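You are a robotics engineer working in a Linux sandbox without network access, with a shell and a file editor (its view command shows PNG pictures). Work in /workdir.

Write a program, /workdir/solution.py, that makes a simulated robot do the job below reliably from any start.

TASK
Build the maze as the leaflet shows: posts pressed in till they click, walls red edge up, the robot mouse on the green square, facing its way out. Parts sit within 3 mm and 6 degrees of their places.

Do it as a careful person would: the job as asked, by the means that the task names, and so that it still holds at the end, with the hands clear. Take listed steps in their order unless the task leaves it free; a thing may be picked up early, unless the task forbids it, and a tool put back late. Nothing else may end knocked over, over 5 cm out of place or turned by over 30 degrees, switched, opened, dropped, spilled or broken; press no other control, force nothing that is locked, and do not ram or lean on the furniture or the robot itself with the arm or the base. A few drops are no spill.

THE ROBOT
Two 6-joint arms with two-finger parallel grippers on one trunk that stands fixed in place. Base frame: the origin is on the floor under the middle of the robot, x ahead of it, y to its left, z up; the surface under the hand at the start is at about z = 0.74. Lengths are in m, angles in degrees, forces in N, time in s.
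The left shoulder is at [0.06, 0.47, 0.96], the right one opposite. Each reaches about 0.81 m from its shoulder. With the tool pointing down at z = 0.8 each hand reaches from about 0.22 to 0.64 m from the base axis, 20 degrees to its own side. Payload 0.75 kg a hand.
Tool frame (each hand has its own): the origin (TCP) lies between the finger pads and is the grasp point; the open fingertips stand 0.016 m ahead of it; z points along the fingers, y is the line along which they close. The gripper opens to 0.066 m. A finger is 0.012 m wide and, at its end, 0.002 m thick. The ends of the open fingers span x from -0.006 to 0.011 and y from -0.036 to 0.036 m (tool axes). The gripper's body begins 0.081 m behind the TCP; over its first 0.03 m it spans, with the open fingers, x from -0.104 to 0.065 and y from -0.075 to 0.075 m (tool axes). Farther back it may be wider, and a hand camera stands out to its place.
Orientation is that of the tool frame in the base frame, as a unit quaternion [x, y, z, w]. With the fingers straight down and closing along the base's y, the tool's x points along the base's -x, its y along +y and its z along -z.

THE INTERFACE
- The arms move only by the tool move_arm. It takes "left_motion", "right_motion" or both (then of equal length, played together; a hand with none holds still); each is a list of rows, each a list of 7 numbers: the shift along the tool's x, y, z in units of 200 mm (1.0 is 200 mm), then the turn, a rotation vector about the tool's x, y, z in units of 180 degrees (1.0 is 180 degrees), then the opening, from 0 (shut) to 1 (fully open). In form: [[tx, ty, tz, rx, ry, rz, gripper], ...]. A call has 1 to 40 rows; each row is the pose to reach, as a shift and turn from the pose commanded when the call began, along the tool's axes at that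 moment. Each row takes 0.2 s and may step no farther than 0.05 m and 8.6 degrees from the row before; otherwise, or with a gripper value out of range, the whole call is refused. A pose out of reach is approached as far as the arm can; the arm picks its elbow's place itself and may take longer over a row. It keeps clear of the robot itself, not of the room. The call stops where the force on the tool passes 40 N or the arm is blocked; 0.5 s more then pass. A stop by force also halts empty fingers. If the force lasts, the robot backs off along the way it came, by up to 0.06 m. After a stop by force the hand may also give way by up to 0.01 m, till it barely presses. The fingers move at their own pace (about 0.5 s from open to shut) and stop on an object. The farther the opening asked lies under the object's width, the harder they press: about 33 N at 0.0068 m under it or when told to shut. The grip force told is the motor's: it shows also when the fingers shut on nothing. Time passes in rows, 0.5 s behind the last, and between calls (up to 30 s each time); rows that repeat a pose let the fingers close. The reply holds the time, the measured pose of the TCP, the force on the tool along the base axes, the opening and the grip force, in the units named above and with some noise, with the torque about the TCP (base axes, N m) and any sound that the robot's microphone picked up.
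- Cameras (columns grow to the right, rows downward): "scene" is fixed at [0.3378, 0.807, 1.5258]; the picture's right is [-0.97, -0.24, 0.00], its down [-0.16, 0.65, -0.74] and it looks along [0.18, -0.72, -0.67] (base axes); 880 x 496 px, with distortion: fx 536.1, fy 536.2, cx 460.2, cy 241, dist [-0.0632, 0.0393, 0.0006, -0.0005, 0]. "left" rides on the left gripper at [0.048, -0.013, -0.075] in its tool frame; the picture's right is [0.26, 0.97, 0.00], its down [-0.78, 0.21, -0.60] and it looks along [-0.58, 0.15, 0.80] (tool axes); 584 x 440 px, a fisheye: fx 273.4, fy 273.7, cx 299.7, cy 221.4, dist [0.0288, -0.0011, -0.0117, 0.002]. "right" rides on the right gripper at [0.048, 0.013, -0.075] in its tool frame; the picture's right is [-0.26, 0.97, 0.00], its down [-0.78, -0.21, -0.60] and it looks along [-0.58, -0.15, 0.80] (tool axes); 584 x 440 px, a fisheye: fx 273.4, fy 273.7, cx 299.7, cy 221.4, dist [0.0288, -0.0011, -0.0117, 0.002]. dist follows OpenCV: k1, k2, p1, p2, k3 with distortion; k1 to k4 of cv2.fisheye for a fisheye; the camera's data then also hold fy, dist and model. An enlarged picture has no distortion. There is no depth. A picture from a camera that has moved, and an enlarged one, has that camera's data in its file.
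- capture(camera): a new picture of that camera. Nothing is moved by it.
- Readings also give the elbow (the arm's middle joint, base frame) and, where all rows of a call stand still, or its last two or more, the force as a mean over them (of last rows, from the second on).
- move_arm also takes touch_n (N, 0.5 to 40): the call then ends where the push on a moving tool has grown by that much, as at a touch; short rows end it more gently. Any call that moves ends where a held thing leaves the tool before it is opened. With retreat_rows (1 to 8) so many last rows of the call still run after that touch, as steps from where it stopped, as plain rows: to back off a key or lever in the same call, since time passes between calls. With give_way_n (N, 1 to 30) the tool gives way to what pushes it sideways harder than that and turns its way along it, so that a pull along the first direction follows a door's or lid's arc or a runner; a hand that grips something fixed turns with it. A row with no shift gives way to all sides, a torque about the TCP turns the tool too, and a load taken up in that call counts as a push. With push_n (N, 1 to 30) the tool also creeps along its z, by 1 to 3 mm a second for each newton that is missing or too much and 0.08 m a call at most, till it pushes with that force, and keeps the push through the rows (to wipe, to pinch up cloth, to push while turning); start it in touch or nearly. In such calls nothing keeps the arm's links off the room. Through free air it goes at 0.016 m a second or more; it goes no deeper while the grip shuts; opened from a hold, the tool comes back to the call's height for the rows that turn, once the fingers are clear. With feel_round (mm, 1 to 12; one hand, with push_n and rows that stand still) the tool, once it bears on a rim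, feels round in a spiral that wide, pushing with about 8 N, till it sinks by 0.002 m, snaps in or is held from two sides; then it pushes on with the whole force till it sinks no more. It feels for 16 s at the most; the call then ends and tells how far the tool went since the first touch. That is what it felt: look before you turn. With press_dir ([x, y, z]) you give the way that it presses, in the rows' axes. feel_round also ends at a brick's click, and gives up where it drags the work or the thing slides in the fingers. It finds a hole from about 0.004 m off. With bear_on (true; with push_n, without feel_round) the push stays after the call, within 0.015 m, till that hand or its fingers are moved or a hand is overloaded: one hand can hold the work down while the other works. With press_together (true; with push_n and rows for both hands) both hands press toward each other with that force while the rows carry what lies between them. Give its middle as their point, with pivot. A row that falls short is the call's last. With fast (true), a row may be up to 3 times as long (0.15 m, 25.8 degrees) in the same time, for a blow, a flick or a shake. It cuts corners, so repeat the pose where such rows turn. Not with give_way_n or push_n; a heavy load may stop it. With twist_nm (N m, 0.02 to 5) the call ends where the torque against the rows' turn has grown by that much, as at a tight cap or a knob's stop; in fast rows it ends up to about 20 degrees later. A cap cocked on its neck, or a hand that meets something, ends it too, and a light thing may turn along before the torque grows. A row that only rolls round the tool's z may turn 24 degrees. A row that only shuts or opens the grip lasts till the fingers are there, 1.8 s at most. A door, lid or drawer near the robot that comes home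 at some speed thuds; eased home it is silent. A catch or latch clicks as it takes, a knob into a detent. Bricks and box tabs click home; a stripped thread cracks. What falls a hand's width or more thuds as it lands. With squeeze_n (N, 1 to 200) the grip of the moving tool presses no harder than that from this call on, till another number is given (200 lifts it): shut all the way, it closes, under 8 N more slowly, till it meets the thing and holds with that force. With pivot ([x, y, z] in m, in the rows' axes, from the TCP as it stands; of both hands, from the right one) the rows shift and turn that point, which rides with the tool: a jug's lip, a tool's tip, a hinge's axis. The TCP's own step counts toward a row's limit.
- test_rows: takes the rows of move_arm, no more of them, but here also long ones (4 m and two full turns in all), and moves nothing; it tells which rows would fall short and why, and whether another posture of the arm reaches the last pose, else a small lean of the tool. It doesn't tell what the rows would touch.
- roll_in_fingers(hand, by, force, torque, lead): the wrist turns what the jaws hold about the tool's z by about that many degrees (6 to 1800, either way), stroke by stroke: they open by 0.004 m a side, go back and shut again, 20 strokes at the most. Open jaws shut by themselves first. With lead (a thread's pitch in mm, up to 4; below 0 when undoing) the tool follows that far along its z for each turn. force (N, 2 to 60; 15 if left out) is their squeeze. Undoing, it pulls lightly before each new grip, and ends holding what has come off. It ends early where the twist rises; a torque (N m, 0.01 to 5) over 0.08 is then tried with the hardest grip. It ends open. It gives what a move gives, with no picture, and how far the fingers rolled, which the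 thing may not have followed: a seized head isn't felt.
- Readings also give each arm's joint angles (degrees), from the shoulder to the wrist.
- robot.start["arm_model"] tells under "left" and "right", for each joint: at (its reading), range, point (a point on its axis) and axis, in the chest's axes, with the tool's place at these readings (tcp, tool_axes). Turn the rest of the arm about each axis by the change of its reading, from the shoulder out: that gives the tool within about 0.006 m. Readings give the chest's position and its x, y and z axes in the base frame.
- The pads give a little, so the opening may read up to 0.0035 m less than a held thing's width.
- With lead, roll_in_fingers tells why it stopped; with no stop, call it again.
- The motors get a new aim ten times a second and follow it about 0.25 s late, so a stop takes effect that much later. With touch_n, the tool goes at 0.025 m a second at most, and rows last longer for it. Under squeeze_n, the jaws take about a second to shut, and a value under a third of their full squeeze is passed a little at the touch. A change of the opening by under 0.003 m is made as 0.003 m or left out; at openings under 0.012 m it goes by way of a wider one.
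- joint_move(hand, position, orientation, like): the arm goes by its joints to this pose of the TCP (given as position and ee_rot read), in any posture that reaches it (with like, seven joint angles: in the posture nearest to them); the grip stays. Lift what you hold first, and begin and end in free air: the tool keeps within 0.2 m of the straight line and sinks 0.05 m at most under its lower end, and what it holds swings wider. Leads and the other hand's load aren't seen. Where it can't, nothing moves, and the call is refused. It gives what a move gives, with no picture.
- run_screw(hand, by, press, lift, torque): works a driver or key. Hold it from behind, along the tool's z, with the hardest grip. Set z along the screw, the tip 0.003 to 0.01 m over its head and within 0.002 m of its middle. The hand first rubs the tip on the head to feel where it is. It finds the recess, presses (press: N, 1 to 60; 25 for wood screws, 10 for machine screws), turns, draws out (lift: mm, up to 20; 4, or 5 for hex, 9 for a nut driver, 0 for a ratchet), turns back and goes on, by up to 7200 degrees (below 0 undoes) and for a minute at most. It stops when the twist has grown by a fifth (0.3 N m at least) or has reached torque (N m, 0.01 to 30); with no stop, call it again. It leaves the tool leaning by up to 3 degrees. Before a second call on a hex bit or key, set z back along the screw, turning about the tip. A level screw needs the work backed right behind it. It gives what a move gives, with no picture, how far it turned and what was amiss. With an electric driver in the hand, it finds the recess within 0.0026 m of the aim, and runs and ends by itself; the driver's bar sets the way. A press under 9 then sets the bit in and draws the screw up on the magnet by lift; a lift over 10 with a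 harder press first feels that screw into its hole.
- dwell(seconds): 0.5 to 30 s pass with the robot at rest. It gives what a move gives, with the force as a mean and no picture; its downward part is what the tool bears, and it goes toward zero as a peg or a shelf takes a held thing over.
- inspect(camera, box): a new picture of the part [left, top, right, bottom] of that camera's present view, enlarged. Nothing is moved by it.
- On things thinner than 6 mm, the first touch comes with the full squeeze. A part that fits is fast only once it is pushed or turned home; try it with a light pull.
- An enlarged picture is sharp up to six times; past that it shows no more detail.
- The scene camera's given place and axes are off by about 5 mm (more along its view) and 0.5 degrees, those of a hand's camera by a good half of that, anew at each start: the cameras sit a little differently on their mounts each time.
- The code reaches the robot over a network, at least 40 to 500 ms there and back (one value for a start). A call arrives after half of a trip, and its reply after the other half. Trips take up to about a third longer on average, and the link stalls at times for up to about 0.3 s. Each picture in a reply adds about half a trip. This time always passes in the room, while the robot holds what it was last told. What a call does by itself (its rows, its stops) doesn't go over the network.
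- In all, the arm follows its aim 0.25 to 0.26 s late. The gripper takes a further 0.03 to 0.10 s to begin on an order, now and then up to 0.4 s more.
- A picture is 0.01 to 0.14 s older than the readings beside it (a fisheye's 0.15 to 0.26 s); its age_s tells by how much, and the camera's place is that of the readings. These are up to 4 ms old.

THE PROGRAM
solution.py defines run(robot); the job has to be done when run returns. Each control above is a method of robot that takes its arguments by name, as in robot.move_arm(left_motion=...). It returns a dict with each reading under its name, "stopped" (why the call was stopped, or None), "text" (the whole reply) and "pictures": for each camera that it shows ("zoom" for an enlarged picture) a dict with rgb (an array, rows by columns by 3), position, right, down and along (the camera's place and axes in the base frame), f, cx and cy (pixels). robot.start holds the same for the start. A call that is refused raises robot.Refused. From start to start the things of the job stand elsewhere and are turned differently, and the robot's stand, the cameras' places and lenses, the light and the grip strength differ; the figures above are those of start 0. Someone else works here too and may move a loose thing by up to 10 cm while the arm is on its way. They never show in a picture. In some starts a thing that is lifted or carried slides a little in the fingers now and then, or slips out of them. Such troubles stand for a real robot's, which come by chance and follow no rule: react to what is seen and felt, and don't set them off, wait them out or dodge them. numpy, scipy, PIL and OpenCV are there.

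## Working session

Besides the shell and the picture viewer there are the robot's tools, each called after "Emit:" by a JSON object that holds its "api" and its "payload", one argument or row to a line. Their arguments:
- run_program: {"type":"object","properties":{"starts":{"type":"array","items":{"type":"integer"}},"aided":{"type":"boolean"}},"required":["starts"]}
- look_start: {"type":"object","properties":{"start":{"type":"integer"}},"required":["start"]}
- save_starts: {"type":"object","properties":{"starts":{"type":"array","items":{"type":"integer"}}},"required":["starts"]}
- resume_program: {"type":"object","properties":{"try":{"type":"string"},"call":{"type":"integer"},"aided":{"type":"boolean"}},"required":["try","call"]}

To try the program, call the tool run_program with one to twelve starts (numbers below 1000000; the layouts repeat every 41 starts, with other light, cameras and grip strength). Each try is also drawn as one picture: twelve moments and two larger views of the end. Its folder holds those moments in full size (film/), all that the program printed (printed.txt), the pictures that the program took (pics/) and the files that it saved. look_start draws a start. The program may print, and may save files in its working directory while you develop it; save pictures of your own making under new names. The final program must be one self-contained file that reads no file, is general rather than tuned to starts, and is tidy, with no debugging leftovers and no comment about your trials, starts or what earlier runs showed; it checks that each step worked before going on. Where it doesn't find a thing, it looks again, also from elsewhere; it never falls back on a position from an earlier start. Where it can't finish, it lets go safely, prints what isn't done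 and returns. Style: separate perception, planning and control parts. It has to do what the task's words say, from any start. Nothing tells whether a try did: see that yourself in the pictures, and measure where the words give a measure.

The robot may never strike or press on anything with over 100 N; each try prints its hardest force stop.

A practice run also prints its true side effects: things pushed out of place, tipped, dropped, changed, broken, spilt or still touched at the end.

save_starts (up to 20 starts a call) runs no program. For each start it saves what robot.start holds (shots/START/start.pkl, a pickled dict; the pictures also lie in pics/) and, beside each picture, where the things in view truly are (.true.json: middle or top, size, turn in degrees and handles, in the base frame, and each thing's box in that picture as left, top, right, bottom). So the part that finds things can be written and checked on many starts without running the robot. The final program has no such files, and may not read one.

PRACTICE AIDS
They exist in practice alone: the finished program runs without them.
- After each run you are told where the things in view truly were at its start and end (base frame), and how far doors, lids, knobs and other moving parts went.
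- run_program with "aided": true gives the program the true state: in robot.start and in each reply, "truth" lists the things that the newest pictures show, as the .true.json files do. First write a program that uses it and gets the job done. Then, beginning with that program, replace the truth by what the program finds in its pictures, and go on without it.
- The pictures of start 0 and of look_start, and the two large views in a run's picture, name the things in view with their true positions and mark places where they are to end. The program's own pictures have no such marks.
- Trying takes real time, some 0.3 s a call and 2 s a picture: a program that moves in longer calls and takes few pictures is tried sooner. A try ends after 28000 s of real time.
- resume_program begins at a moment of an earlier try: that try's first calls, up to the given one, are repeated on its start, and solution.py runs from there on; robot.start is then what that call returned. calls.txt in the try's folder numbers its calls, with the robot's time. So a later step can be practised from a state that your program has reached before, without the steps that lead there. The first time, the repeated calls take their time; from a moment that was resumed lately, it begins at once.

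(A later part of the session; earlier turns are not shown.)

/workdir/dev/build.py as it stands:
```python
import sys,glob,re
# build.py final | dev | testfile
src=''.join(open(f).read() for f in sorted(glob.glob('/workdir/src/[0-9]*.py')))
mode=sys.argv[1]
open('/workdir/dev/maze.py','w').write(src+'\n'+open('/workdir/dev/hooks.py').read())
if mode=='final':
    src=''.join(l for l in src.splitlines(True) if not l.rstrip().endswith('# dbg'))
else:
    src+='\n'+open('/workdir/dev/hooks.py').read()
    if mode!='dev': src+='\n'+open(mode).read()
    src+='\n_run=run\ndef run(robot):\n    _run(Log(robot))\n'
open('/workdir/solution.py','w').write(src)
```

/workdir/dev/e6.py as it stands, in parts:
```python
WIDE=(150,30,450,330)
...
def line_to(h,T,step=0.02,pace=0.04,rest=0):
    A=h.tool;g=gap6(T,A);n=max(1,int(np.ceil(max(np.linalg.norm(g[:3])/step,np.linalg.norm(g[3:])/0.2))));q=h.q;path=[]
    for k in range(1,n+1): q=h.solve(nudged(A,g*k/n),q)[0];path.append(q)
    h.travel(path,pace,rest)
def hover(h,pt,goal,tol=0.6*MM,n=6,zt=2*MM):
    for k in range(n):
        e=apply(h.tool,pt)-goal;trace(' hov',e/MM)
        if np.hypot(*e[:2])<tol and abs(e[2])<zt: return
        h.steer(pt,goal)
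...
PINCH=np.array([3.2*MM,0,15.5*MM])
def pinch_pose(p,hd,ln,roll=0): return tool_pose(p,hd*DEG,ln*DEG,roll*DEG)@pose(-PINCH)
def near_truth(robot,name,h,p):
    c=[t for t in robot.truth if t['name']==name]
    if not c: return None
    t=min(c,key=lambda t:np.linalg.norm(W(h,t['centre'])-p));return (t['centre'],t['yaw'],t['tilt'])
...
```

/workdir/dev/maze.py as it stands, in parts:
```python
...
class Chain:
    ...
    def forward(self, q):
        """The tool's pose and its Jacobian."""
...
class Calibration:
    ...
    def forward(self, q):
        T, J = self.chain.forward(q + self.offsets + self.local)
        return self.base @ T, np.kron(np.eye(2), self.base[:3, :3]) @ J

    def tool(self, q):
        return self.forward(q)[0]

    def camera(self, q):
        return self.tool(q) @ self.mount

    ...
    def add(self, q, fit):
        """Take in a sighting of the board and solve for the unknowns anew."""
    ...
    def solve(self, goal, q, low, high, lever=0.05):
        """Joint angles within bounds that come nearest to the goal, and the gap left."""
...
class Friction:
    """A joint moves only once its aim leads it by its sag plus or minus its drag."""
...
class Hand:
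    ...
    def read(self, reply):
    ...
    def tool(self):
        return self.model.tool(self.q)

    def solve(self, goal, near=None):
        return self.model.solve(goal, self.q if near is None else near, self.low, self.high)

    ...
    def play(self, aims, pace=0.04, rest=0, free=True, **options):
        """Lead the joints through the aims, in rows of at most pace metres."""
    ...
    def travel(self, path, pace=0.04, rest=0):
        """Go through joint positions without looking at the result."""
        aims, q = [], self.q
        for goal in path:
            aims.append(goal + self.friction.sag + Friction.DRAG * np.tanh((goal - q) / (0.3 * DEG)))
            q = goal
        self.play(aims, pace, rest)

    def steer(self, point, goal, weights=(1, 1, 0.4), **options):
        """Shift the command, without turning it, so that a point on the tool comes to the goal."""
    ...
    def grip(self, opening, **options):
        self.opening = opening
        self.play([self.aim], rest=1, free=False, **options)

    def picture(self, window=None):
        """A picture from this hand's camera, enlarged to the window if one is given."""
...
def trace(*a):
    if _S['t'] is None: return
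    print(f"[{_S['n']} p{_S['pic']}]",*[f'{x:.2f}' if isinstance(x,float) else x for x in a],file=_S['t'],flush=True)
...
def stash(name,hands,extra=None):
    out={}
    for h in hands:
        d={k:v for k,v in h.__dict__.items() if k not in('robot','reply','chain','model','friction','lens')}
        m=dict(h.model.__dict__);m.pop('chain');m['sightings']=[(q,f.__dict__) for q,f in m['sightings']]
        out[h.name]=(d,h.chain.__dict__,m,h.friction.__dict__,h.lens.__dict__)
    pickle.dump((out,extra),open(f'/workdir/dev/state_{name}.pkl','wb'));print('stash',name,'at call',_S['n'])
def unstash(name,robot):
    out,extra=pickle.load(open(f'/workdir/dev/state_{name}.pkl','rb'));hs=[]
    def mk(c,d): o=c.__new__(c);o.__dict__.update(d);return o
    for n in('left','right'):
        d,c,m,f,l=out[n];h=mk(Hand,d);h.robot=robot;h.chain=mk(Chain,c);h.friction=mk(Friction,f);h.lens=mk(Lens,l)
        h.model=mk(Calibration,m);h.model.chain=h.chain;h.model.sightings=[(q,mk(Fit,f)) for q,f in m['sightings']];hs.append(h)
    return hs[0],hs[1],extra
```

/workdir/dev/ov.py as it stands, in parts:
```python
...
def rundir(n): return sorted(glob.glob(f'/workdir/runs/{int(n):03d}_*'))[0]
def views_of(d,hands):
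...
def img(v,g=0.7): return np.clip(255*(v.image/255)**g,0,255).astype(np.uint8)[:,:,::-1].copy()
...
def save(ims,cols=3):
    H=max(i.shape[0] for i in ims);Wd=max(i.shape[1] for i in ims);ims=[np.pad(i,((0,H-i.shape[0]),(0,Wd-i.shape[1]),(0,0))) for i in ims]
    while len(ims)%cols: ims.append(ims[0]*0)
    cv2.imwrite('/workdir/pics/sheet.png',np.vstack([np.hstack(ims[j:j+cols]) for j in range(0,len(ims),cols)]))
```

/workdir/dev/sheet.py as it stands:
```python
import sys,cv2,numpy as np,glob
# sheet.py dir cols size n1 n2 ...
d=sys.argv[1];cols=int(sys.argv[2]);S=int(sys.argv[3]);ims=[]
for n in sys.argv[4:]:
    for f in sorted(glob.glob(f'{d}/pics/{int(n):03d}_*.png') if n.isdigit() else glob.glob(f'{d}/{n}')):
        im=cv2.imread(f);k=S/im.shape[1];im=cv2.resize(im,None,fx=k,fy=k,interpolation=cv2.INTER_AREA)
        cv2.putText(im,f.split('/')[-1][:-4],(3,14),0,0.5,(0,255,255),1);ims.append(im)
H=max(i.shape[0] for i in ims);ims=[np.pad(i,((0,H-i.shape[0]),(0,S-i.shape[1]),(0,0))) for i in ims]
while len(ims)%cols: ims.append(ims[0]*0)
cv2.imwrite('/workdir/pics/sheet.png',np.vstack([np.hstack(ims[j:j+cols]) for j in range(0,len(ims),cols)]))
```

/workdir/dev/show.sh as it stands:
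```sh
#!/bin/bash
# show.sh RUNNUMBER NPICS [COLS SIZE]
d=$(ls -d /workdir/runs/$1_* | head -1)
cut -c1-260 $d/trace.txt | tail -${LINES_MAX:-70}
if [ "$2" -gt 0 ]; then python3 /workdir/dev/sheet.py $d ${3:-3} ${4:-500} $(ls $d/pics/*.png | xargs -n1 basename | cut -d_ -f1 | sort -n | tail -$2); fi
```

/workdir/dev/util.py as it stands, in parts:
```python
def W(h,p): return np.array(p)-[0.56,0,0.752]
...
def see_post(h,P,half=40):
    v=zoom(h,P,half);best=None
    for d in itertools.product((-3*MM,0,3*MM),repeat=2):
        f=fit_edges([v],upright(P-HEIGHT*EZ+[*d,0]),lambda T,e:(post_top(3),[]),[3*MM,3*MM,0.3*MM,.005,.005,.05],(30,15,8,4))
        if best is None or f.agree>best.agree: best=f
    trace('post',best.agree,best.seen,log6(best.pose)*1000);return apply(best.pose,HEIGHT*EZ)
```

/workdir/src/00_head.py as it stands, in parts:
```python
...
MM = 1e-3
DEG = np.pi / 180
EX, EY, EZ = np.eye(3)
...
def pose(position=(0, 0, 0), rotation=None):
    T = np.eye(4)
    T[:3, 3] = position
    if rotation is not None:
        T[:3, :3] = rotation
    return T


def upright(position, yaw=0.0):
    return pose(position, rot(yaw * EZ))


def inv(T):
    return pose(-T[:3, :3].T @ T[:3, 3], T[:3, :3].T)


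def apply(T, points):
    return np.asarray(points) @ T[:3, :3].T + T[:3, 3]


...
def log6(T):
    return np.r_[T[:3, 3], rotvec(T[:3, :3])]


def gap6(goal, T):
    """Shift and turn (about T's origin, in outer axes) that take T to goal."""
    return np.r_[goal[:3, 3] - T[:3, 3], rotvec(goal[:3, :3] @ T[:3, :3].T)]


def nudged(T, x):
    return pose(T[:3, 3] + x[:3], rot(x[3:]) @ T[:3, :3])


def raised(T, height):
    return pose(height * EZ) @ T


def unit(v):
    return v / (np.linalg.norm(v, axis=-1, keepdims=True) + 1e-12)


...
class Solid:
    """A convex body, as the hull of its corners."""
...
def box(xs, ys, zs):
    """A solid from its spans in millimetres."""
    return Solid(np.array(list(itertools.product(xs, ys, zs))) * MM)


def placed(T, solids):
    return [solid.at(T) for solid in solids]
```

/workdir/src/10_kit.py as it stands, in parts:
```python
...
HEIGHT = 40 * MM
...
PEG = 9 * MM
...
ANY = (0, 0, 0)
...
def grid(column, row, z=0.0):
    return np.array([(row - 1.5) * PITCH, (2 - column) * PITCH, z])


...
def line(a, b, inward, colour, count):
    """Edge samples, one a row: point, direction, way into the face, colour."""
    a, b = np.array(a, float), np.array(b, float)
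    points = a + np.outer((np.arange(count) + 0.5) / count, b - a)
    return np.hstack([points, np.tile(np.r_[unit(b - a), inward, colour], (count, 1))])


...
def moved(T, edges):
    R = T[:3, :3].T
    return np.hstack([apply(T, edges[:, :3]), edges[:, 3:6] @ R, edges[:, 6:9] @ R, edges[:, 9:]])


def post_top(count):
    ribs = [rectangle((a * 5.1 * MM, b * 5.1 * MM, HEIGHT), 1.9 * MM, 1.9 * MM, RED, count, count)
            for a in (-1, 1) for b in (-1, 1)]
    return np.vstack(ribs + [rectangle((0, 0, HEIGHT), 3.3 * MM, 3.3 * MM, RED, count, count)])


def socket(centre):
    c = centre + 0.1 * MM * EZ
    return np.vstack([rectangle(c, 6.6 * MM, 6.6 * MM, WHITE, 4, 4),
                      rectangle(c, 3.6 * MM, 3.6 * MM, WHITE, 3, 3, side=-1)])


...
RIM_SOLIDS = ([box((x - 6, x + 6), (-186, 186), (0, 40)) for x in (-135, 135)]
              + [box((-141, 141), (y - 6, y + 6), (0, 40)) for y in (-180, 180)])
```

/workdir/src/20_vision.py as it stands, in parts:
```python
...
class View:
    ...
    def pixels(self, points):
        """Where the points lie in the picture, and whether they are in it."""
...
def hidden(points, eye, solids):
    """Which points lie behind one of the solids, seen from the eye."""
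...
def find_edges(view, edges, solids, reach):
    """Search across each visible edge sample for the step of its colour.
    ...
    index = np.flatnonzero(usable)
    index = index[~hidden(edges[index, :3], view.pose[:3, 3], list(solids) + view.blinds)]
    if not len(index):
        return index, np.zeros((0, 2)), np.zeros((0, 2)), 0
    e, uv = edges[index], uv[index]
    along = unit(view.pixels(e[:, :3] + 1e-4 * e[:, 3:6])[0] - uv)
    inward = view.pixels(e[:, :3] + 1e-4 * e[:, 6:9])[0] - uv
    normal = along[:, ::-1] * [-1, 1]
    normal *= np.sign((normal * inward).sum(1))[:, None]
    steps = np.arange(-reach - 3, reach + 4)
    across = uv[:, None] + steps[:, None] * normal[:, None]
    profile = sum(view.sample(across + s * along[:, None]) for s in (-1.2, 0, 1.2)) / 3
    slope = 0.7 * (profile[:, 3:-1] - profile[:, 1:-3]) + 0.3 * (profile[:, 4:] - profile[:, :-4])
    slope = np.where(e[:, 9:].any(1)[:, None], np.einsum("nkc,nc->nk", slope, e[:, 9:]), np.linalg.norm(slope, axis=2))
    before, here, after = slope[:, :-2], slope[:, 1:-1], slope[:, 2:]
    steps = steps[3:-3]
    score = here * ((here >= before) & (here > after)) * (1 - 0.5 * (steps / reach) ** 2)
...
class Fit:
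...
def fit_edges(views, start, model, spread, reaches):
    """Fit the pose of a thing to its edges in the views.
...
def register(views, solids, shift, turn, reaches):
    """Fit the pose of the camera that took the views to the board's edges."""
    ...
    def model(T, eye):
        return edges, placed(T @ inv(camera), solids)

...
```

View /workdir/pics/sheet.png

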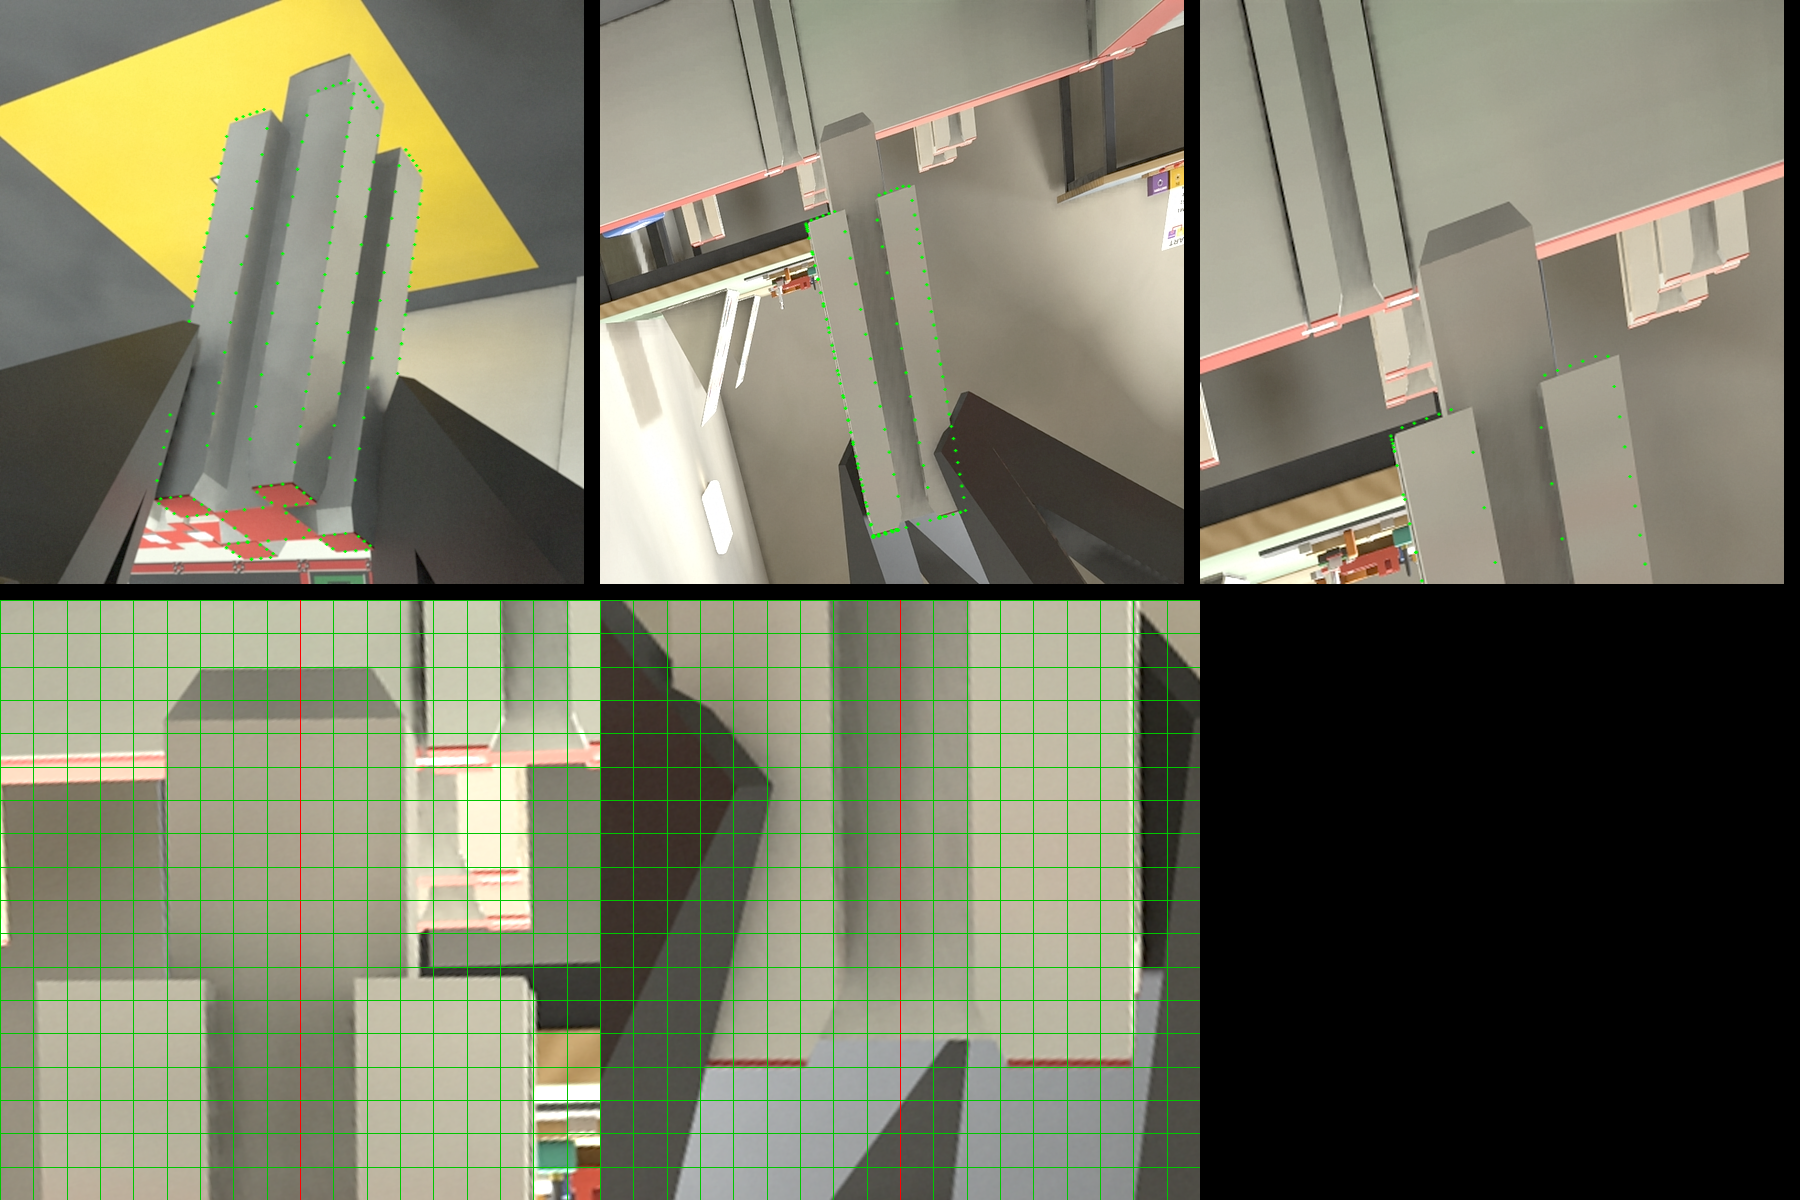

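```bash
cd /workdir; python3 - <<'EOF'
p='src/10_kit.py';s=open(p).read()
s=s.replace('''def socket(centre):''','''def crease(a, b, count):
    """Samples of an edge without a known colour, between points in millimetres."""
    return line(np.array(a) * MM, np.array(b) * MM, 0 * EX, ANY, count)


def repeated(rows, times):
    """The edges and their copies, turned evenly about the vertical."""
    return np.vstack([moved(upright((0, 0, 0), 2 * np.pi * k / times), np.vstack(rows)) for k in range(times)])


def socket(centre):''')
s+='''
PEG_EDGES = repeated([crease((3.45, 3.45, -7), (3.45, 3.45, 0), 5), crease((3.45, -3, -7.5), (3.45, 3, -7.5), 4),
                      crease((2.45, -2, -9), (2.45, 2, -9), 3)], 4)
PEG_SOLID = Solid(np.vstack([box((-3.45, 3.45), (-3.45, 3.45), (-7.5, 0)).corners,
                             box((-2.45, 2.45), (-2.45, 2.45), (-9, 0)).corners]))
POST_EDGES = np.vstack([post_top(3), PEG_EDGES, repeated(
    [crease((7, 7, 1), (7, 7, 39), 20)]
    + [crease((7, y, 1), (7, y, 37), 10) for y in (-2.1, 2.1)]
    + [crease((7, y * 2.6, 0), (7, y * 6.6, 0), 4) for y in (-1, 1)], 4)])
POST_SOLIDS = ([box((a * 2.1, a * 7), (b * 2.1, b * 7), (0, 38)) for a in (-1, 1) for b in (-1, 1)]
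               + [box((-3.45, 3.45), (-3.45, 3.45), (0, 40)), PEG_SOLID])
'''
open(p,'w').write(s)
EOF
cat >> dev/util.py <<'EOF'
def fingers(w):
    out=[]
    for s in(1,-1):
        P=np.array([(x,y,z) for x0,x1,y0,y1,z in[(-2.5,9,0,2.5,17),(-31,34,6,27,-50),(-31,34,6,27,-60)] for x in(x0,x1) for y in(y0,y1)])*MM;P[:,1]=s*(P[:,1]+w/2);out.append(Solid(P))
    return out
def look_held(h,H,E,S,n=8,fixed=[],spread=[.001,.001,.001,.02,.02,.02]):
    v=h.picture(WIDE);v.blinds=placed(h.tool,fingers(h.width))
    f=register([v],RIM_SOLIDS+placed(h.tool@H,S)+fixed,1.0*MM,0.3*DEG,(5,3));g=gap6(f.pose,v.pose)
    h.model.add(h.q,f);v.pose=h.model.camera(h.q);v.blinds=placed(h.tool,fingers(h.width))
    best=None;rng=np.random.default_rng(0)
    for k in range(n):
        b=fit_edges([v],nudged(h.tool@H,rng.normal(size=6)*spread*(k>0)),lambda T,e:(E,placed(T,S)+RIM_SOLIDS+fixed),[.003]*3+[.1]*3,(12,7,4,3))
        if best is None or b.agree>best.agree: best=b
    N=inv(h.tool)@best.pose;d=gap6(N,H)
    trace('held',f.agree,f.seen,g[:3]/MM,'|',best.agree,best.seen,best.pose[:3,3]/MM,log6(best.pose)[3:]/DEG,'slip',d[:3]/MM,d[3:]/DEG)
    return N
def push(h,F,dz=0,rest=1):
    pass
EOF
cat dev/common.py dev/util.py > dev/e6.py; cat >> dev/e6.py <<'EOF'
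def run(robot):
    L,R,truth=unstash('post0',robot)
    R.travel([R.solve(pinch_pose((-.12,-.15,.15),45,30))[0]])
    H=inv(L.tool)@upright(apply(L.tool,PINCH)-.028*EZ)
    H=look_held(L,H,POST_EDGES,POST_SOLIDS,16)
    hole=grid(2,2)
    line_to(L,upright(hole+20*MM*EZ)@inv(H),rest=3)
    H=look_held(L,H,POST_EDGES,POST_SOLIDS,3);tip=apply(H,-PEG*EZ)
    hover(L,tip,hole+3*MM*EZ,0.5*MM,8,1.5*MM)
    L.play([L.aim],rest=1)
    H=look_held(L,H,POST_EDGES,POST_SOLIDS,3);tip=apply(H,-PEG*EZ)
    hover(L,tip,hole+3*MM*EZ,0.5*MM,8,1.5*MM)
    for z in(-1,-4,-7,-9):
        L.steer(tip,hole+z*MM*EZ,free=False,rest=1);trace(z,(apply(L.tool,tip)-hole)/MM,L.force,near_truth(robot,'maze post',L,hole))
    H=look_held(L,H,POST_EDGES,POST_SOLIDS,3)
    stash('post1',(L,R),H)
EOF
python3 dev/build.py dev/e6.py
```

```text
(no output)
```

Emit:
{"api": "resume_program", "payload": {
  "try": "runs/023_start0",
  "call": 83,
  "aided": true
}}

```text
start 0: the program ran to its end; ended at 110 s after 27 calls; force stops 0; side effects: maze post5 is still touched; picture: runs/025_start0/film.png
truly, at the start (base frame, m): maze wall middle [0.344, -0.26, 0.76], turned -89.0 degrees; maze wall middle [0.395, -0.229, 0.76], turned -70.0 degrees; maze wall middle [0.472, -0.284, 0.76], turned -82.0 degrees; maze wall middle [0.537, -0.32, 0.76], turned -111.0 degrees; maze wall middle [0.61, -0.316, 0.76], turned -99.0 degrees; maze wall middle [0.704, -0.334, 0.76], turned -105.0 degrees; goal beacon middle [0.645, 0.265, 0.77], turned 90.0 degrees; robot mouse middle [0.603, 0.413, 0.756], turned -50.0 degrees; maze post middle [0.455, 0.325, 0.768], turned -90.0 degrees; maze post middle [0.505, 0.325, 0.768], turned -90.0 degrees; maze post middle [0.555, 0.325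, 0.768], turned -90.0 degrees; maze post middle [0.455, 0.275, 0.768], turned -90.0 degrees; maze post middle [0.505, 0.275, 0.768], turned -90.0 degrees; maze post middle [0.555, 0.275, 0.768], turned -90.0 degrees
truly, at the end (base frame, m): maze wall middle [0.344, -0.26, 0.76], turned -89.0 degrees; maze wall middle [0.395, -0.229, 0.76], turned -70.0 degrees; maze wall middle [0.472, -0.284, 0.76], turned -82.0 degrees; maze wall middle [0.537, -0.32, 0.76], turned -111.0 degrees; maze wall middle [0.61, -0.316, 0.76], turned -99.0 degrees; maze wall middle [0.704, -0.334, 0.76], turned -105.0 degrees; goal beacon middle [0.645, 0.265, 0.77], turned 90.0 degrees; robot mouse middle [0.603, 0.413, 0.756], turned -50.0 degrees; maze post middle [0.455, 0.325, 0.768], turned -90.0 degrees; maze post middle [0.505, 0.325, 0.768], turned -90.0 degrees; maze post middle [0.555, 0.325, 0.768], turned -90.0 degrees; maze post middle [0.455, 0.275, 0.768], turned -90.0 degrees; maze post middle [0.505, 0.275, 0.768], turned -90.0 degrees; maze post middle [0.606, -0.006, 0.777], turned -86.0 degrees; leaflet middle [0.85, 0.022, 0.873], turned -93.0 degrees
stash post1 at call 27
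```

```bash
cd /workdir; dev/show.sh 025 2 2 584
```

```text
[2 p1] held 136 143 [-1.45  1.07  0.37] | 57 186 [43.51 -0.08 36.66] [-1.66 -1.43 -0.66] slip [ 1.26  0.04 -0.37] [ 0.52 -2.42  0.44]
[4 p2] held 12 144 [-0.04  0.24 -0.68] | 52 187 [41.07  3.79 38.95] [ 4.35 -4.4   4.78] slip [-0.23 -0.04  0.08] [-0.27 -0.4  -0.66]
[4 p2]  hov [-3.27  4.5  27.01]
[5 p2]  hov [ 2.62 -4.11 27.92]
[6 p2]  hov [ 2.21 -1.53 12.69]
[7 p2]  hov [ 2.8  -0.26  7.79]
[8 p2]  hov [ 0.82 -0.37  1.6 ]
[9 p2]  hov [ 0.05 -1.29  1.21]
[10 p2]  hov [-1.44 -0.41 -2.17]
[11 p2]  hov [-0.97 -0.13 -1.98]
[14 p3] held 104 112 [ 0.02 -0.25  0.76] | 60 188 [42.14 -1.7  11.26] [ 2.55 -6.34  4.68] slip [ 0.34  0.14 -0.37] [-0.1   0.28  0.41]
[14 p3]  hov [-1.88 -1.26 -0.67]
[15 p3]  hov [-1.16 -0.4  -1.36]
[16 p3]  hov [-1.15 -0.31 -1.37]
[17 p3]  hov [-1.06 -0.3  -1.36]
[18 p3]  hov [-0.97 -0.3  -1.46]
[19 p3]  hov [-0.88 -0.29 -1.46]
[20 p3]  hov [ 0.08 -0.9  -0.74]
[21 p3]  hov [-0.49 -0.06 -2.01]
[23 p3] -1 [ 0.31 -0.6   2.11] [ 6.6 -5.1  1.8] ([0.604, -0.004, 0.779], -85.0, 7)
[24 p3] -4 [ 0.69 -1.5   1.61] [-13.8  11.2   2.8] ([0.604, -0.004, 0.778], -85.0, 7)
[25 p3] -7 [ 1.48 -1.68  0.73] [ 1.1 -0.1  3. ] ([0.605, -0.005, 0.777], -85.0, 7)
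[26 p3] -9 [ 2.8  -3.19  0.13] [ 2.  -1.6  5. ] ([0.606, -0.006, 0.777], -86.0, 7)
[27 p4] held 110 119 [ 0.78 -0.01  0.27] | 60 189 [45.73 -3.82  9.84] [ 2.6  -6.32  4.48] slip [ 0.65 -0.02 -0.41] [0.2  1.5  0.25]
```

View /workdir/pics/sheet.png

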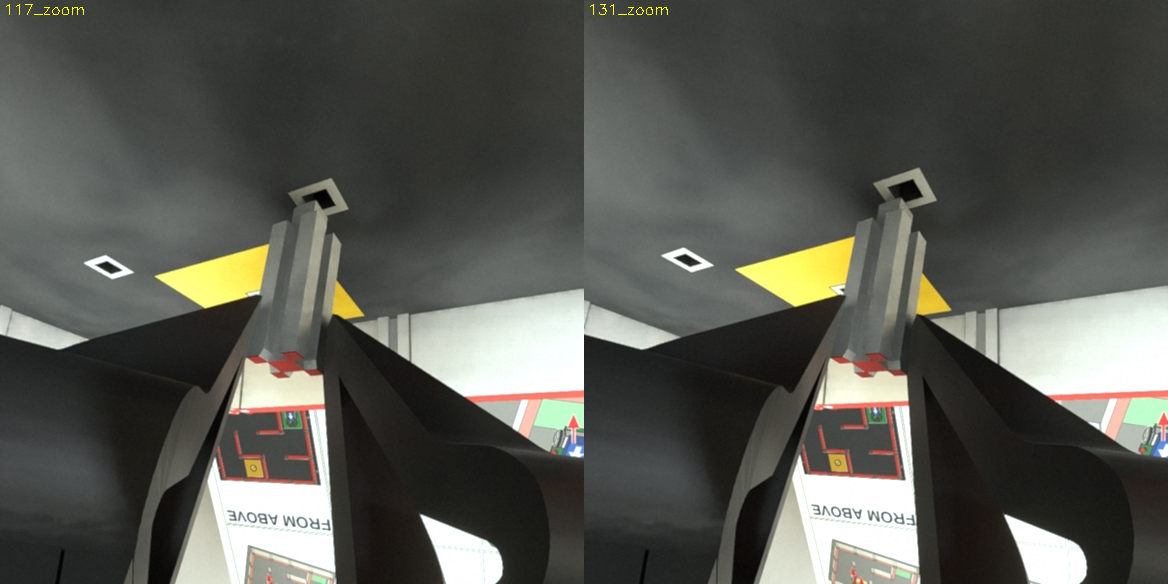

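```bash
cd /workdir/dev; cat >> ov.py <<'EOF'
exec(open('/workdir/dev/util.py').read())
def crop(im,c,r,k): c=np.round(c).astype(int);p=np.pad(im,((r,r),(r,r),(0,0)));return cv2.resize(p[c[1]:c[1]+2*r,c[0]:c[0]+2*r],None,fx=k,fy=k,interpolation=cv2.INTER_CUBIC)
def overlay(v,T,E,S,centre,r=110,k=4,reach=3,g=0.7):
    c=np.round(v.pixels(np.array([centre]))[0][0]);im=crop(img(v,g),c,r,k);e=moved(T,E)
    vis=~hidden(e[:,:3],v.pose[:3,3],placed(T,S)+v.blinds);idx,pl,nr,n=find_edges(v,e,placed(T,S),reach)
    f=lambda u:tuple(int(x) for x in np.round(((u-c+r+0.5)*k-0.5)*8))
    for u in v.pixels(e[vis,:3])[0]: cv2.circle(im,f(u),12,(0,255,0),-1,cv2.LINE_AA,3)
    for u in pl: cv2.circle(im,f(u),10,(255,0,255),-1,cv2.LINE_AA,3)
    return im
EOF
python3 - <<'EOF'
from ov import *
L,R,H=unstash('post1',None);vs=views_of(rundir(25),{'left':L,'right':R})
v=vs[-1];v.blinds=placed(v.tool,fingers(0.0184));ims=[]
T=v.tool@H
ims.append(overlay(v,T,POST_EDGES,POST_SOLIDS,apply(T,.015*EZ)))
for d in(0,2,4,6):
    e=unit(apply(T,.015*EZ)-v.pose[:3,3])
    b=fit_edges([v],nudged(T,np.r_[e*d*MM,0,0,0]),lambda T,e:(POST_EDGES,placed(T,POST_SOLIDS)),[.003]*3+[.1]*3,(4,3,3));print(b.agree,b.seen,log6(b.pose)*1000)
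ims.append(overlay(v,b.pose,POST_EDGES,POST_SOLIDS,apply(T,.015*EZ)))
print(L.q/DEG,L.aim/DEG,L.friction.sag/DEG)
save(ims,2)
EOF
```

```text
60 190 [  45.35   -3.58    9.93   46.55 -108.66   77.79]
60 190 [  46.25   -4.14    9.69   43.6  -111.58   77.44]
60 188 [  47.17   -4.7     9.45   40.8  -114.86   77.69]
17 188 [ 50.26  -5.56   6.61  94.24 -15.54  73.56]
[ 42.79  69.99  29.52 -10.36  43.96   5.27] [ 42.79  69.31  30.61 -10.56  42.86   5.58] [ 0.   -1.57 -0.44  0.13 -0.54 -0.26]
```

View /workdir/pics/sheet.png

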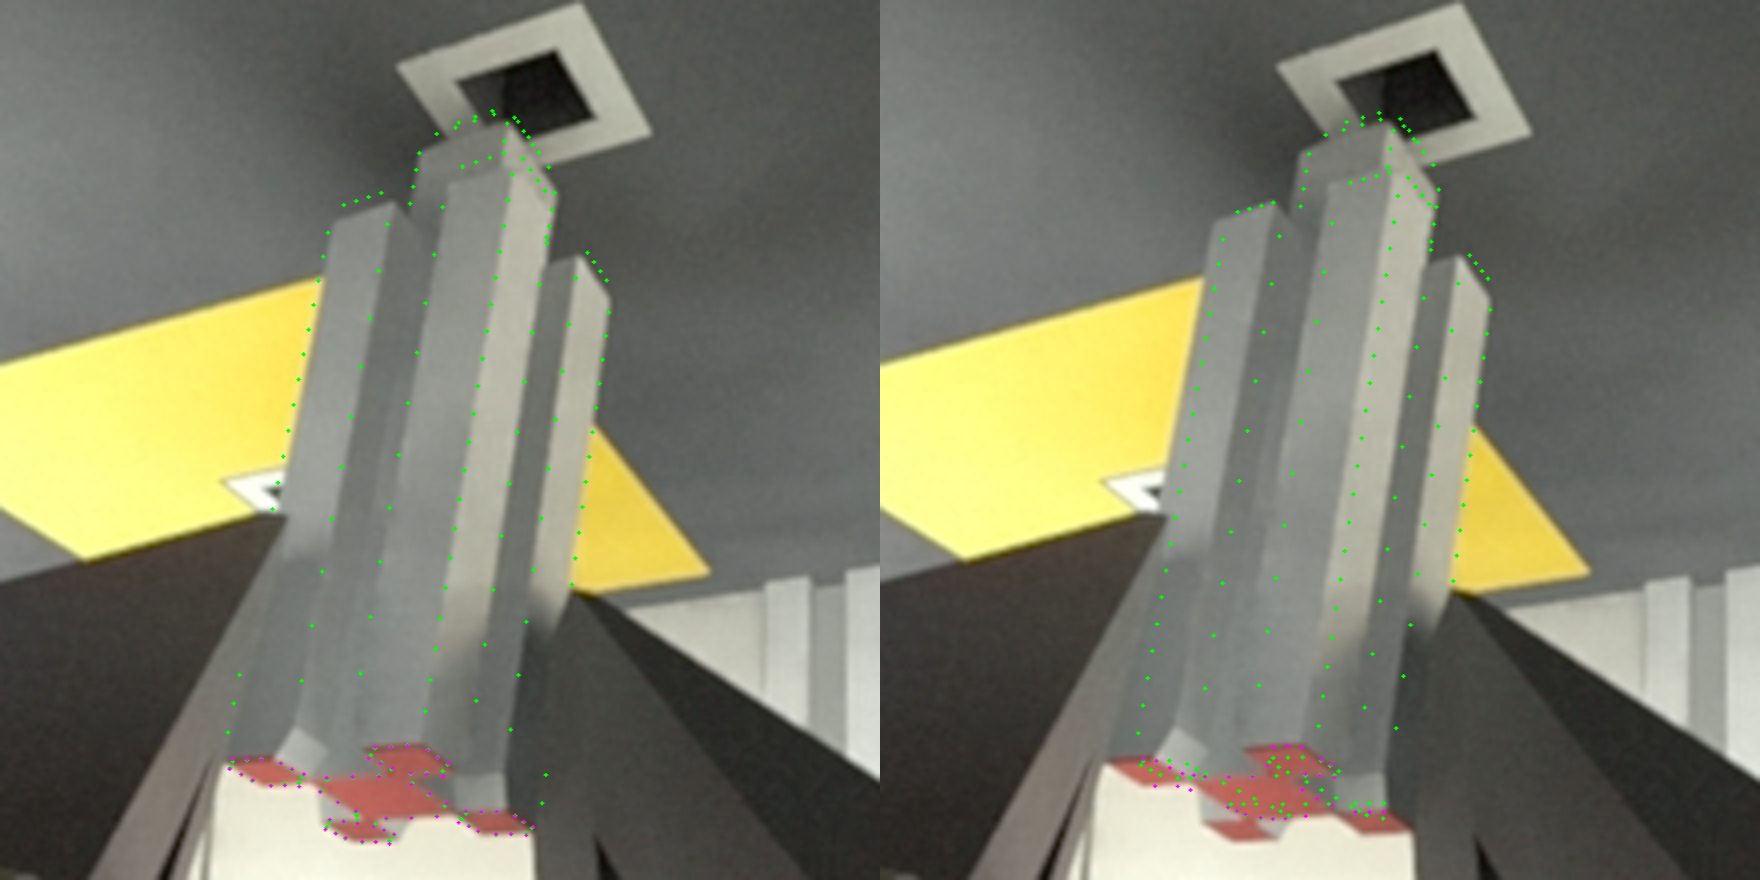

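```bash
cd /workdir; python3 - <<'EOF'
p='src/20_vision.py';s=open(p).read()
s=s.replace("normal *= np.sign((normal * inward).sum(1))[:, None]","normal[(normal * inward).sum(1) < 0] *= -1")
open(p,'w').write(s)
EOF
cat dev/common.py dev/util.py > dev/e4.py; cat >> dev/e4.py <<'EOF'
def run(robot):
    L,R,truth=unstash('cal0',robot)
    LN=47
    for ln in(40,44,47,50,55,60): trace(ln,L.solve(pinch_pose(grid(2,2,0.03),-45,ln))[0]/DEG)
    P=W(L,[0.555,0.275,0.792])
    G=P-10*MM*EZ;T=pinch_pose(G,-45,LN)
    L.opening=32*MM
    L.travel([L.solve(raised(T,0.08))[0]],rest=1)
    line_to(L,raised(T,0.035),rest=3)
    P=see_post(L,P);G=P-10*MM*EZ;T=pinch_pose(G,-45,LN)
    hover(L,PINCH,G+0.02*EZ,1*MM)
    L.steer(PINCH,G+0.008*EZ)
    hover(L,PINCH,G,1*MM)
    L.grip(0);trace('grip',L.width/MM)
    H=inv(L.tool)@upright(P-HEIGHT*EZ)
    for k in range(2): L.steer(PINCH,G+(k+1)*7*MM*EZ)
    line_to(L,raised(T,0.08),rest=1)
    hole=grid(2,2)
    line_to(L,upright(hole+70*MM*EZ)@inv(H));line_to(L,upright(hole+30*MM*EZ)@inv(H),rest=4)
    H=look_held(L,H,POST_EDGES,POST_SOLIDS,8);tip=apply(H,-PEG*EZ);trace(near_truth(robot,'maze post',L,hole))
    line_to(L,upright(hole+20*MM*EZ)@inv(H),rest=4)
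    H=look_held(L,H,POST_EDGES,POST_SOLIDS,3);tip=apply(H,-PEG*EZ)
    hover(L,tip,hole+4*MM*EZ,0.5*MM,8,2*MM)
    L.play([L.aim],rest=1)
    H=look_held(L,H,POST_EDGES,POST_SOLIDS,3);tip=apply(H,-PEG*EZ)
    hover(L,tip,hole+3*MM*EZ,0.5*MM,8,2*MM)
    stash('post1',(L,R),H)
    for z in(-1,-4,-7,-9):
        L.steer(tip,hole+z*MM*EZ,free=False,rest=1);trace(z,(apply(L.tool,tip)-hole)/MM,L.force,near_truth(robot,'maze post',L,hole))
    H=look_held(L,H,POST_EDGES,POST_SOLIDS,3)
    stash('post2',(L,R),H)
EOF
python3 dev/build.py dev/e4.py
```

```text
(no output)
```

Emit:
{"api": "resume_program", "payload": {
  "try": "runs/019_start0",
  "call": 64,
  "aided": true
}}

```text
start 0: the program ran to its end; ended at 100 s after 33 calls; force stops 0; side effects: maze post5 is still touched; picture: runs/026_start0/film.png
truly, at the start (base frame, m): maze wall middle [0.344, -0.26, 0.76], turned -89.0 degrees; maze wall middle [0.395, -0.229, 0.76], turned -70.0 degrees; maze wall middle [0.472, -0.284, 0.76], turned -82.0 degrees; maze wall middle [0.537, -0.32, 0.76], turned -111.0 degrees; maze wall middle [0.61, -0.316, 0.76], turned -99.0 degrees; maze wall middle [0.704, -0.334, 0.76], turned -105.0 degrees; goal beacon middle [0.645, 0.265, 0.77], turned 90.0 degrees; robot mouse middle [0.603, 0.413, 0.756], turned -50.0 degrees; maze post middle [0.455, 0.325, 0.768], turned -90.0 degrees; maze post middle [0.505, 0.325, 0.768], turned -90.0 degrees; maze post middle [0.555, 0.325, 0.768], turned -90.0 degrees; maze post middle [0.455, 0.275, 0.768], turned -90.0 degrees; maze post middle [0.505, 0.275, 0.768], turned -90.0 degrees; maze post middle [0.555, 0.275, 0.768], turned -90.0 degrees
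truly, at the end (base frame, m): maze wall middle [0.344, -0.26, 0.76], turned -89.0 degrees; maze wall middle [0.395, -0.229, 0.76], turned -70.0 degrees; maze wall middle [0.472, -0.284, 0.76], turned -82.0 degrees; maze wall middle [0.537, -0.32, 0.76], turned -111.0 degrees; maze wall middle [0.61, -0.316, 0.76], turned -99.0 degrees; maze wall middle [0.704, -0.334, 0.76], turned -105.0 degrees; goal beacon middle [0.645, 0.265, 0.77], turned 90.0 degrees; robot mouse middle [0.603, 0.413, 0.756], turned -50.0 degrees; maze post middle [0.455, 0.325, 0.768], turned -90.0 degrees; maze post middle [0.505, 0.325, 0.768], turned -90.0 degrees; maze post middle [0.555, 0.325, 0.768], turned -90.0 degrees; maze post middle [0.455, 0.275, 0.768], turned -90.0 degrees; maze post middle [0.505, 0.275, 0.768], turned -90.0 degrees; maze post middle [0.605, 0.0, 0.769], turned -90.0 degrees; leaflet middle [0.85, 0.022, 0.873], turned -93.0 degrees
stash post1 at call 28
stash post2 at call 33
```

```bash
cd /workdir; dev/show.sh 026 2 2 584
```

```text
[0 p0] 40 [ 39.33  68.34  34.3    6.23  40.85 -10.32]
[0 p0] 44 [ 39.22  65.    43.05   8.89  31.56 -13.03]
[0 p0] 47 [ 39.15  63.4   47.94  12.    25.43 -16.16]
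[0 p0] 50 [ 39.07  62.29  51.96  17.08  19.77 -21.25]
[0 p0] 55 [ 38.95  61.27  57.26  38.97  11.64 -43.15]
[0 p0] 60 [  38.85   61.05   61.19  111.81    9.39 -115.98]
[3 p1] post 34 60 [ -4.69 276.15   0.48  -2.28  -0.88 -10.  ]
[3 p1]  hov [ 0.5  -0.92 15.7 ]
[4 p1]  hov [-2.31  0.15 -1.45]
[5 p1]  hov [ 0.12  0.11 -1.41]
[6 p1]  hov [-0.08  0.3   8.3 ]
[7 p1]  hov [-0.    0.58 -0.03]
[8 p1] grip 18.40
[14 p2] held 135 136 [-0.19 -0.03  0.33] | 163 188 [45.8  -2.62 27.9 ] [-1.81 -2.41 -0.08] slip [0.17 0.86 1.23] [-0.14 -2.88 -0.06]
[14 p2] ([0.606, -0.002, 0.795], -90.0, 2)
[16 p3] held 133 145 [-0.16  0.4   0.15] | 164 188 [42.99 -0.62 19.27] [0.25 0.46 0.14] slip [0.04 0.01 0.08] [-0.04  0.28 -0.12]
[16 p3]  hov [-2.09 -0.59  6.27]
[17 p3]  hov [-0.24 -0.61 -0.04]
[18 p3]  hov [-0.85  0.45 -1.21]
[19 p3]  hov [-1.49 -0.45 -1.77]
[20 p3]  hov [-1.33 -1.03 -2.65]
[21 p3]  hov [-2.    1.28 -4.33]
[22 p3]  hov [-0.69  0.58 -1.82]
[23 p3]  hov [-0.59  0.36 -1.33]
[26 p4] held 110 122 [ 0.19 -0.04  0.07] | 167 188 [44.49  0.15 12.82] [0.26 0.76 0.26] slip [ 0.03 -0.02 -0.1 ] [ 0.01 -0.01 -0.03]
[26 p4]  hov [-0.63  0.19  0.82]
[27 p4]  hov [0.99 0.5  0.95]
[28 p4]  hov [ 0.09  0.35 -0.58]
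[29 p4] -1 [ 0.98 -0.24  0.4 ] [-1.6  0.1  3.3] ([0.606, -0.001, 0.777], -90.0, 1)
[30 p4] -4 [ 1.61 -0.23 -1.83] [ 6.2 -5.4  5. ] ([0.606, -0.001, 0.776], -90.0, 1)
[31 p4] -7 [ 0.15  0.98 -6.77] [-14.2  11.8   3.1] ([0.605, 0.0, 0.77], -90.0, 1)
[32 p4] -9 [ 0.2   0.92 -8.37] [-14.3  13.    4.6] ([0.605, 0.0, 0.769], -90.0, 1)
[33 p5] held 81 94 [ 0.43  0.26 -0.18] | 155 188 [44.42  0.42  1.51] [0.01 0.45 0.34] slip [ 0.14 -0.07 -0.25] [ 0.15 -0.08  0.17]
```

View /workdir/pics/sheet.png

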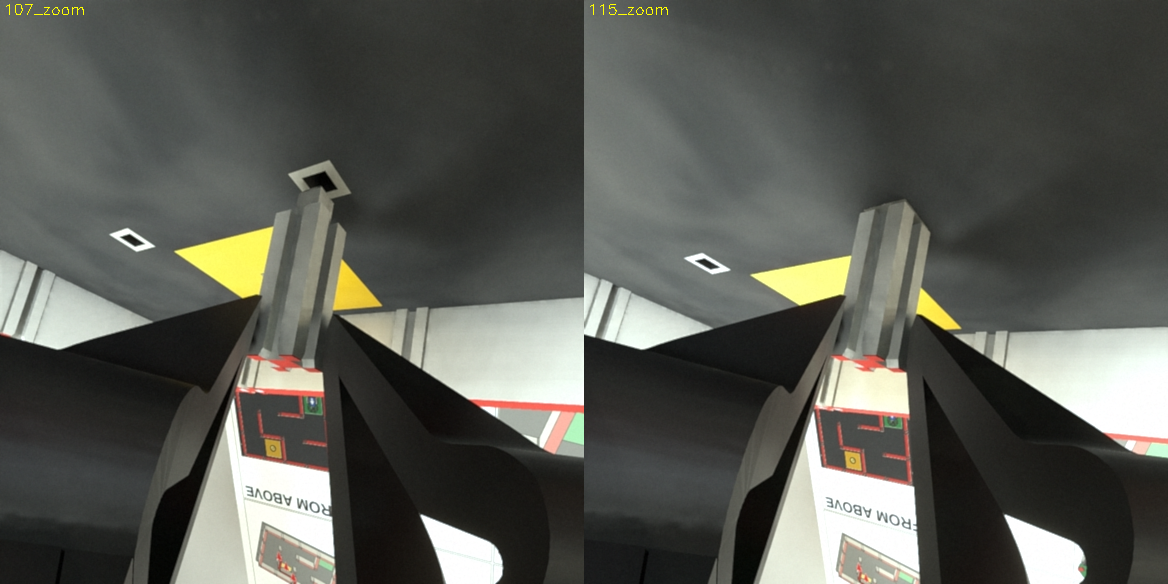

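```bash
cd /workdir; cat >> dev/util.py <<'EOF'
def push_aim(h,pt,F,q=None,drag=1.0):
    q=h.q if q is None else q
    T,J=h.model.forward(q);here=apply(T,pt);effect=J[:3]+np.cross(J[3:].T,here-T[:3,3]).T
    tau=effect.T@F;lead=tau/Friction.STIFFNESS
    return q+h.friction.sag+lead+drag*Friction.DRAG*np.tanh(lead/(0.5*Friction.DRAG))
EOF
cat dev/common.py dev/util.py > dev/e6.py; cat >> dev/e6.py <<'EOF'
def run(robot):
    L,R,H=unstash('post2',robot);hole=grid(2,2);tip=apply(H,-PEG*EZ)
    q0=L.q.copy();trace(L.q/DEG,L.friction.sag/DEG)
    for F in(3,6,9,12,15,18,21):
        L.play([push_aim(L,PINCH,-F*EZ,q0)],rest=2,free=False)
        trace(F,(apply(L.tool,tip)-hole)/MM,L.force,L.torques,(L.aim-L.q-L.friction.sag)/DEG,L.aim[1]/DEG,near_truth(robot,'maze post',L,hole))
    look_held(L,H,POST_EDGES,POST_SOLIDS,3)
    L.play([push_aim(L,PINCH,0*EZ)],rest=2,free=False);trace((apply(L.tool,tip)-hole)/MM,L.force)
    look_held(L,H,POST_EDGES,POST_SOLIDS,3)
    L.grip(32*MM);trace((apply(L.tool,tip)-hole)/MM,L.force)
    line_to(L,raised(L.tool,0.03),rest=3)
    look_held(L,inv(L.tool)@upright(hole),POST_EDGES,POST_SOLIDS,3)
    trace([t for t in robot.truth if t['name']=='maze post'][-1])
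EOF
python3 dev/build.py dev/e6.py; tail -1 runs/026_start0/calls.txt
```

```text
97 99.5 s inspect
```

Emit:
{"api": "resume_program", "payload": {
  "try": "runs/026_start0",
  "call": 97,
  "aided": true
}}

```text
start 0: the program crashed; ended at 106 s after 5 calls; force stops 1, the hardest at 65 N; side effects: maze post5 is still touched; picture: runs/027_start0/film.png
truly, at the start (base frame, m): maze wall middle [0.344, -0.26, 0.76], turned -89.0 degrees; maze wall middle [0.395, -0.229, 0.76], turned -70.0 degrees; maze wall middle [0.472, -0.284, 0.76], turned -82.0 degrees; maze wall middle [0.537, -0.32, 0.76], turned -111.0 degrees; maze wall middle [0.61, -0.316, 0.76], turned -99.0 degrees; maze wall middle [0.704, -0.334, 0.76], turned -105.0 degrees; goal beacon middle [0.645, 0.265, 0.77], turned 90.0 degrees; robot mouse middle [0.603, 0.413, 0.756], turned -50.0 degrees; maze post middle [0.455, 0.325, 0.768], turned -90.0 degrees; maze post middle [0.505, 0.325, 0.768], turned -90.0 degrees; maze post middle [0.555, 0.325, 0.768], turned -90.0 degrees; maze post middle [0.455, 0.275, 0.768], turned -90.0 degrees; maze post middle [0.505, 0.275, 0.768], turned -90.0 degrees; maze post middle [0.555, 0.275, 0.768], turned -90.0 degrees
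truly, at the end (base frame, m): maze wall middle [0.344, -0.26, 0.76], turned -89.0 degrees; maze wall middle [0.395, -0.229, 0.76], turned -70.0 degrees; maze wall middle [0.472, -0.284, 0.76], turned -82.0 degrees; maze wall middle [0.537, -0.32, 0.76], turned -111.0 degrees; maze wall middle [0.61, -0.316, 0.76], turned -99.0 degrees; maze wall middle [0.704, -0.334, 0.76], turned -105.0 degrees; goal beacon middle [0.645, 0.265, 0.77], turned 90.0 degrees; robot mouse middle [0.603, 0.413, 0.756], turned -50.0 degrees; maze post middle [0.455, 0.325, 0.768], turned -90.0 degrees; maze post middle [0.505, 0.325, 0.768], turned -90.0 degrees; maze post middle [0.555, 0.325, 0.768], turned -90.0 degrees; maze post middle [0.455, 0.275, 0.768], turned -90.0 degrees; maze post middle [0.505, 0.275, 0.768], turned -90.0 degrees; maze post middle [0.605, 0.0, 0.768], turned -90.0 degrees; leaflet middle [0.85, 0.022, 0.873], turned -93.0 degrees
Traceback (most recent call last):
  File "solution.py", line 864, in run
    _run(Log(robot))
    ~~~~^^^^^^^^^^^^
  File "solution.py", line 852, in run
    L.play([push_aim(L,PINCH,-F*EZ,q0)],rest=2,free=False)
    ~~~~~~^^^^^^^^^^^^^^^^^^^^^^^^^^^^^^^^^^^^^^^^^^^^^^^^
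  File "solution.py", line 650, in play
    raise Trouble(f"the {self.name} arm was held up: {reply['stopped']} {reply['text'][-500:]}")
<run_path>.Trouble: the left arm was held up: stopped in row 3 (left hand): the force on the tool passed its limit at 65 N (the readings are from after the stop); the commanded pose is now the measured one dth: 0.066
right_finger_force: 0.0
right_joint angles: [33.7, -4.2, 0.0, 109.9, 0.0, 65.0, -0.8]
right_elbow: [0.091, -0.449, 1.2641]
left joints allow a turn about the tool's z of: [160.0, -190.0]
chest position: [0.0001, -0.0001, 0.9601]
chest axes: [[1.0, 0.0, 0.0], [0.0, 1.0, 0.0], [0.0, 0.0, 1.0]]
stops so far: 1, the hardest at 65 N
stopped in row 3 (left hand): the force on the tool passed its limit at 65 N (the readings are from after the stop); the commanded pose is now the measured one
```

```bash
cd /workdir; dev/show.sh 027 0
```

```text
[0 p0] [ 39.14  65.15  42.01   9.15  33.2  -12.88] [ 0.   -1.65 -0.04  0.   -0.53 -0.3 ]
[1 p0] 3 [-0.4   1.47 -8.24] [ 7.69 -6.11  8.61] [ 0.13  5.21  3.36 -0.13  0.02 -0.12] [ 0.07  1.98  0.64 -0.32  1.15  0.17] 65.35 ([0.605, 0.0, 0.769], -90.0, 1)
[2 p0] 6 [-0.67  1.92 -8.32] [-6.25  5.1  15.6 ] [0.05 9.43 4.21 0.01 0.46 0.01] [ 0.07  2.95  1.59 -0.18  1.31  0.22] 66.42 ([0.605, 0.0, 0.769], -90.0, 0)
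[3 p0] TEXT move_arm None ['heard: snap']
[3 p0] 9 [-0.54  2.09 -9.1 ] [-1.77  1.7  19.4 ] [ 0.15 11.95  6.01 -0.01  0.67  0.03] [ 0.12  3.95  2.18 -0.36  2.08  0.2 ] 67.48 ([0.605, 0.0, 0.768], -90.0, 0)
[4 p0] 12 [ -1.91   3.58 -12.53] [ 6.29 -5.19 23.1 ] [-0.04 14.04  7.75 -0.    0.4   0.04] [ 0.15  4.95  2.46 -0.51  2.73  0.47] 68.54 ([0.605, 0.0, 0.768], -90.0, 0)
[5 p0] TEXT move_arm stopped in row 3 (left hand): the force on the tool passed its limit at 65 N (the readings are from after the stop); the commanded pose is now the measured one ['stops so far: 1, the hardest at 65 N', 'stopped in row 3 (left hand): the for
```

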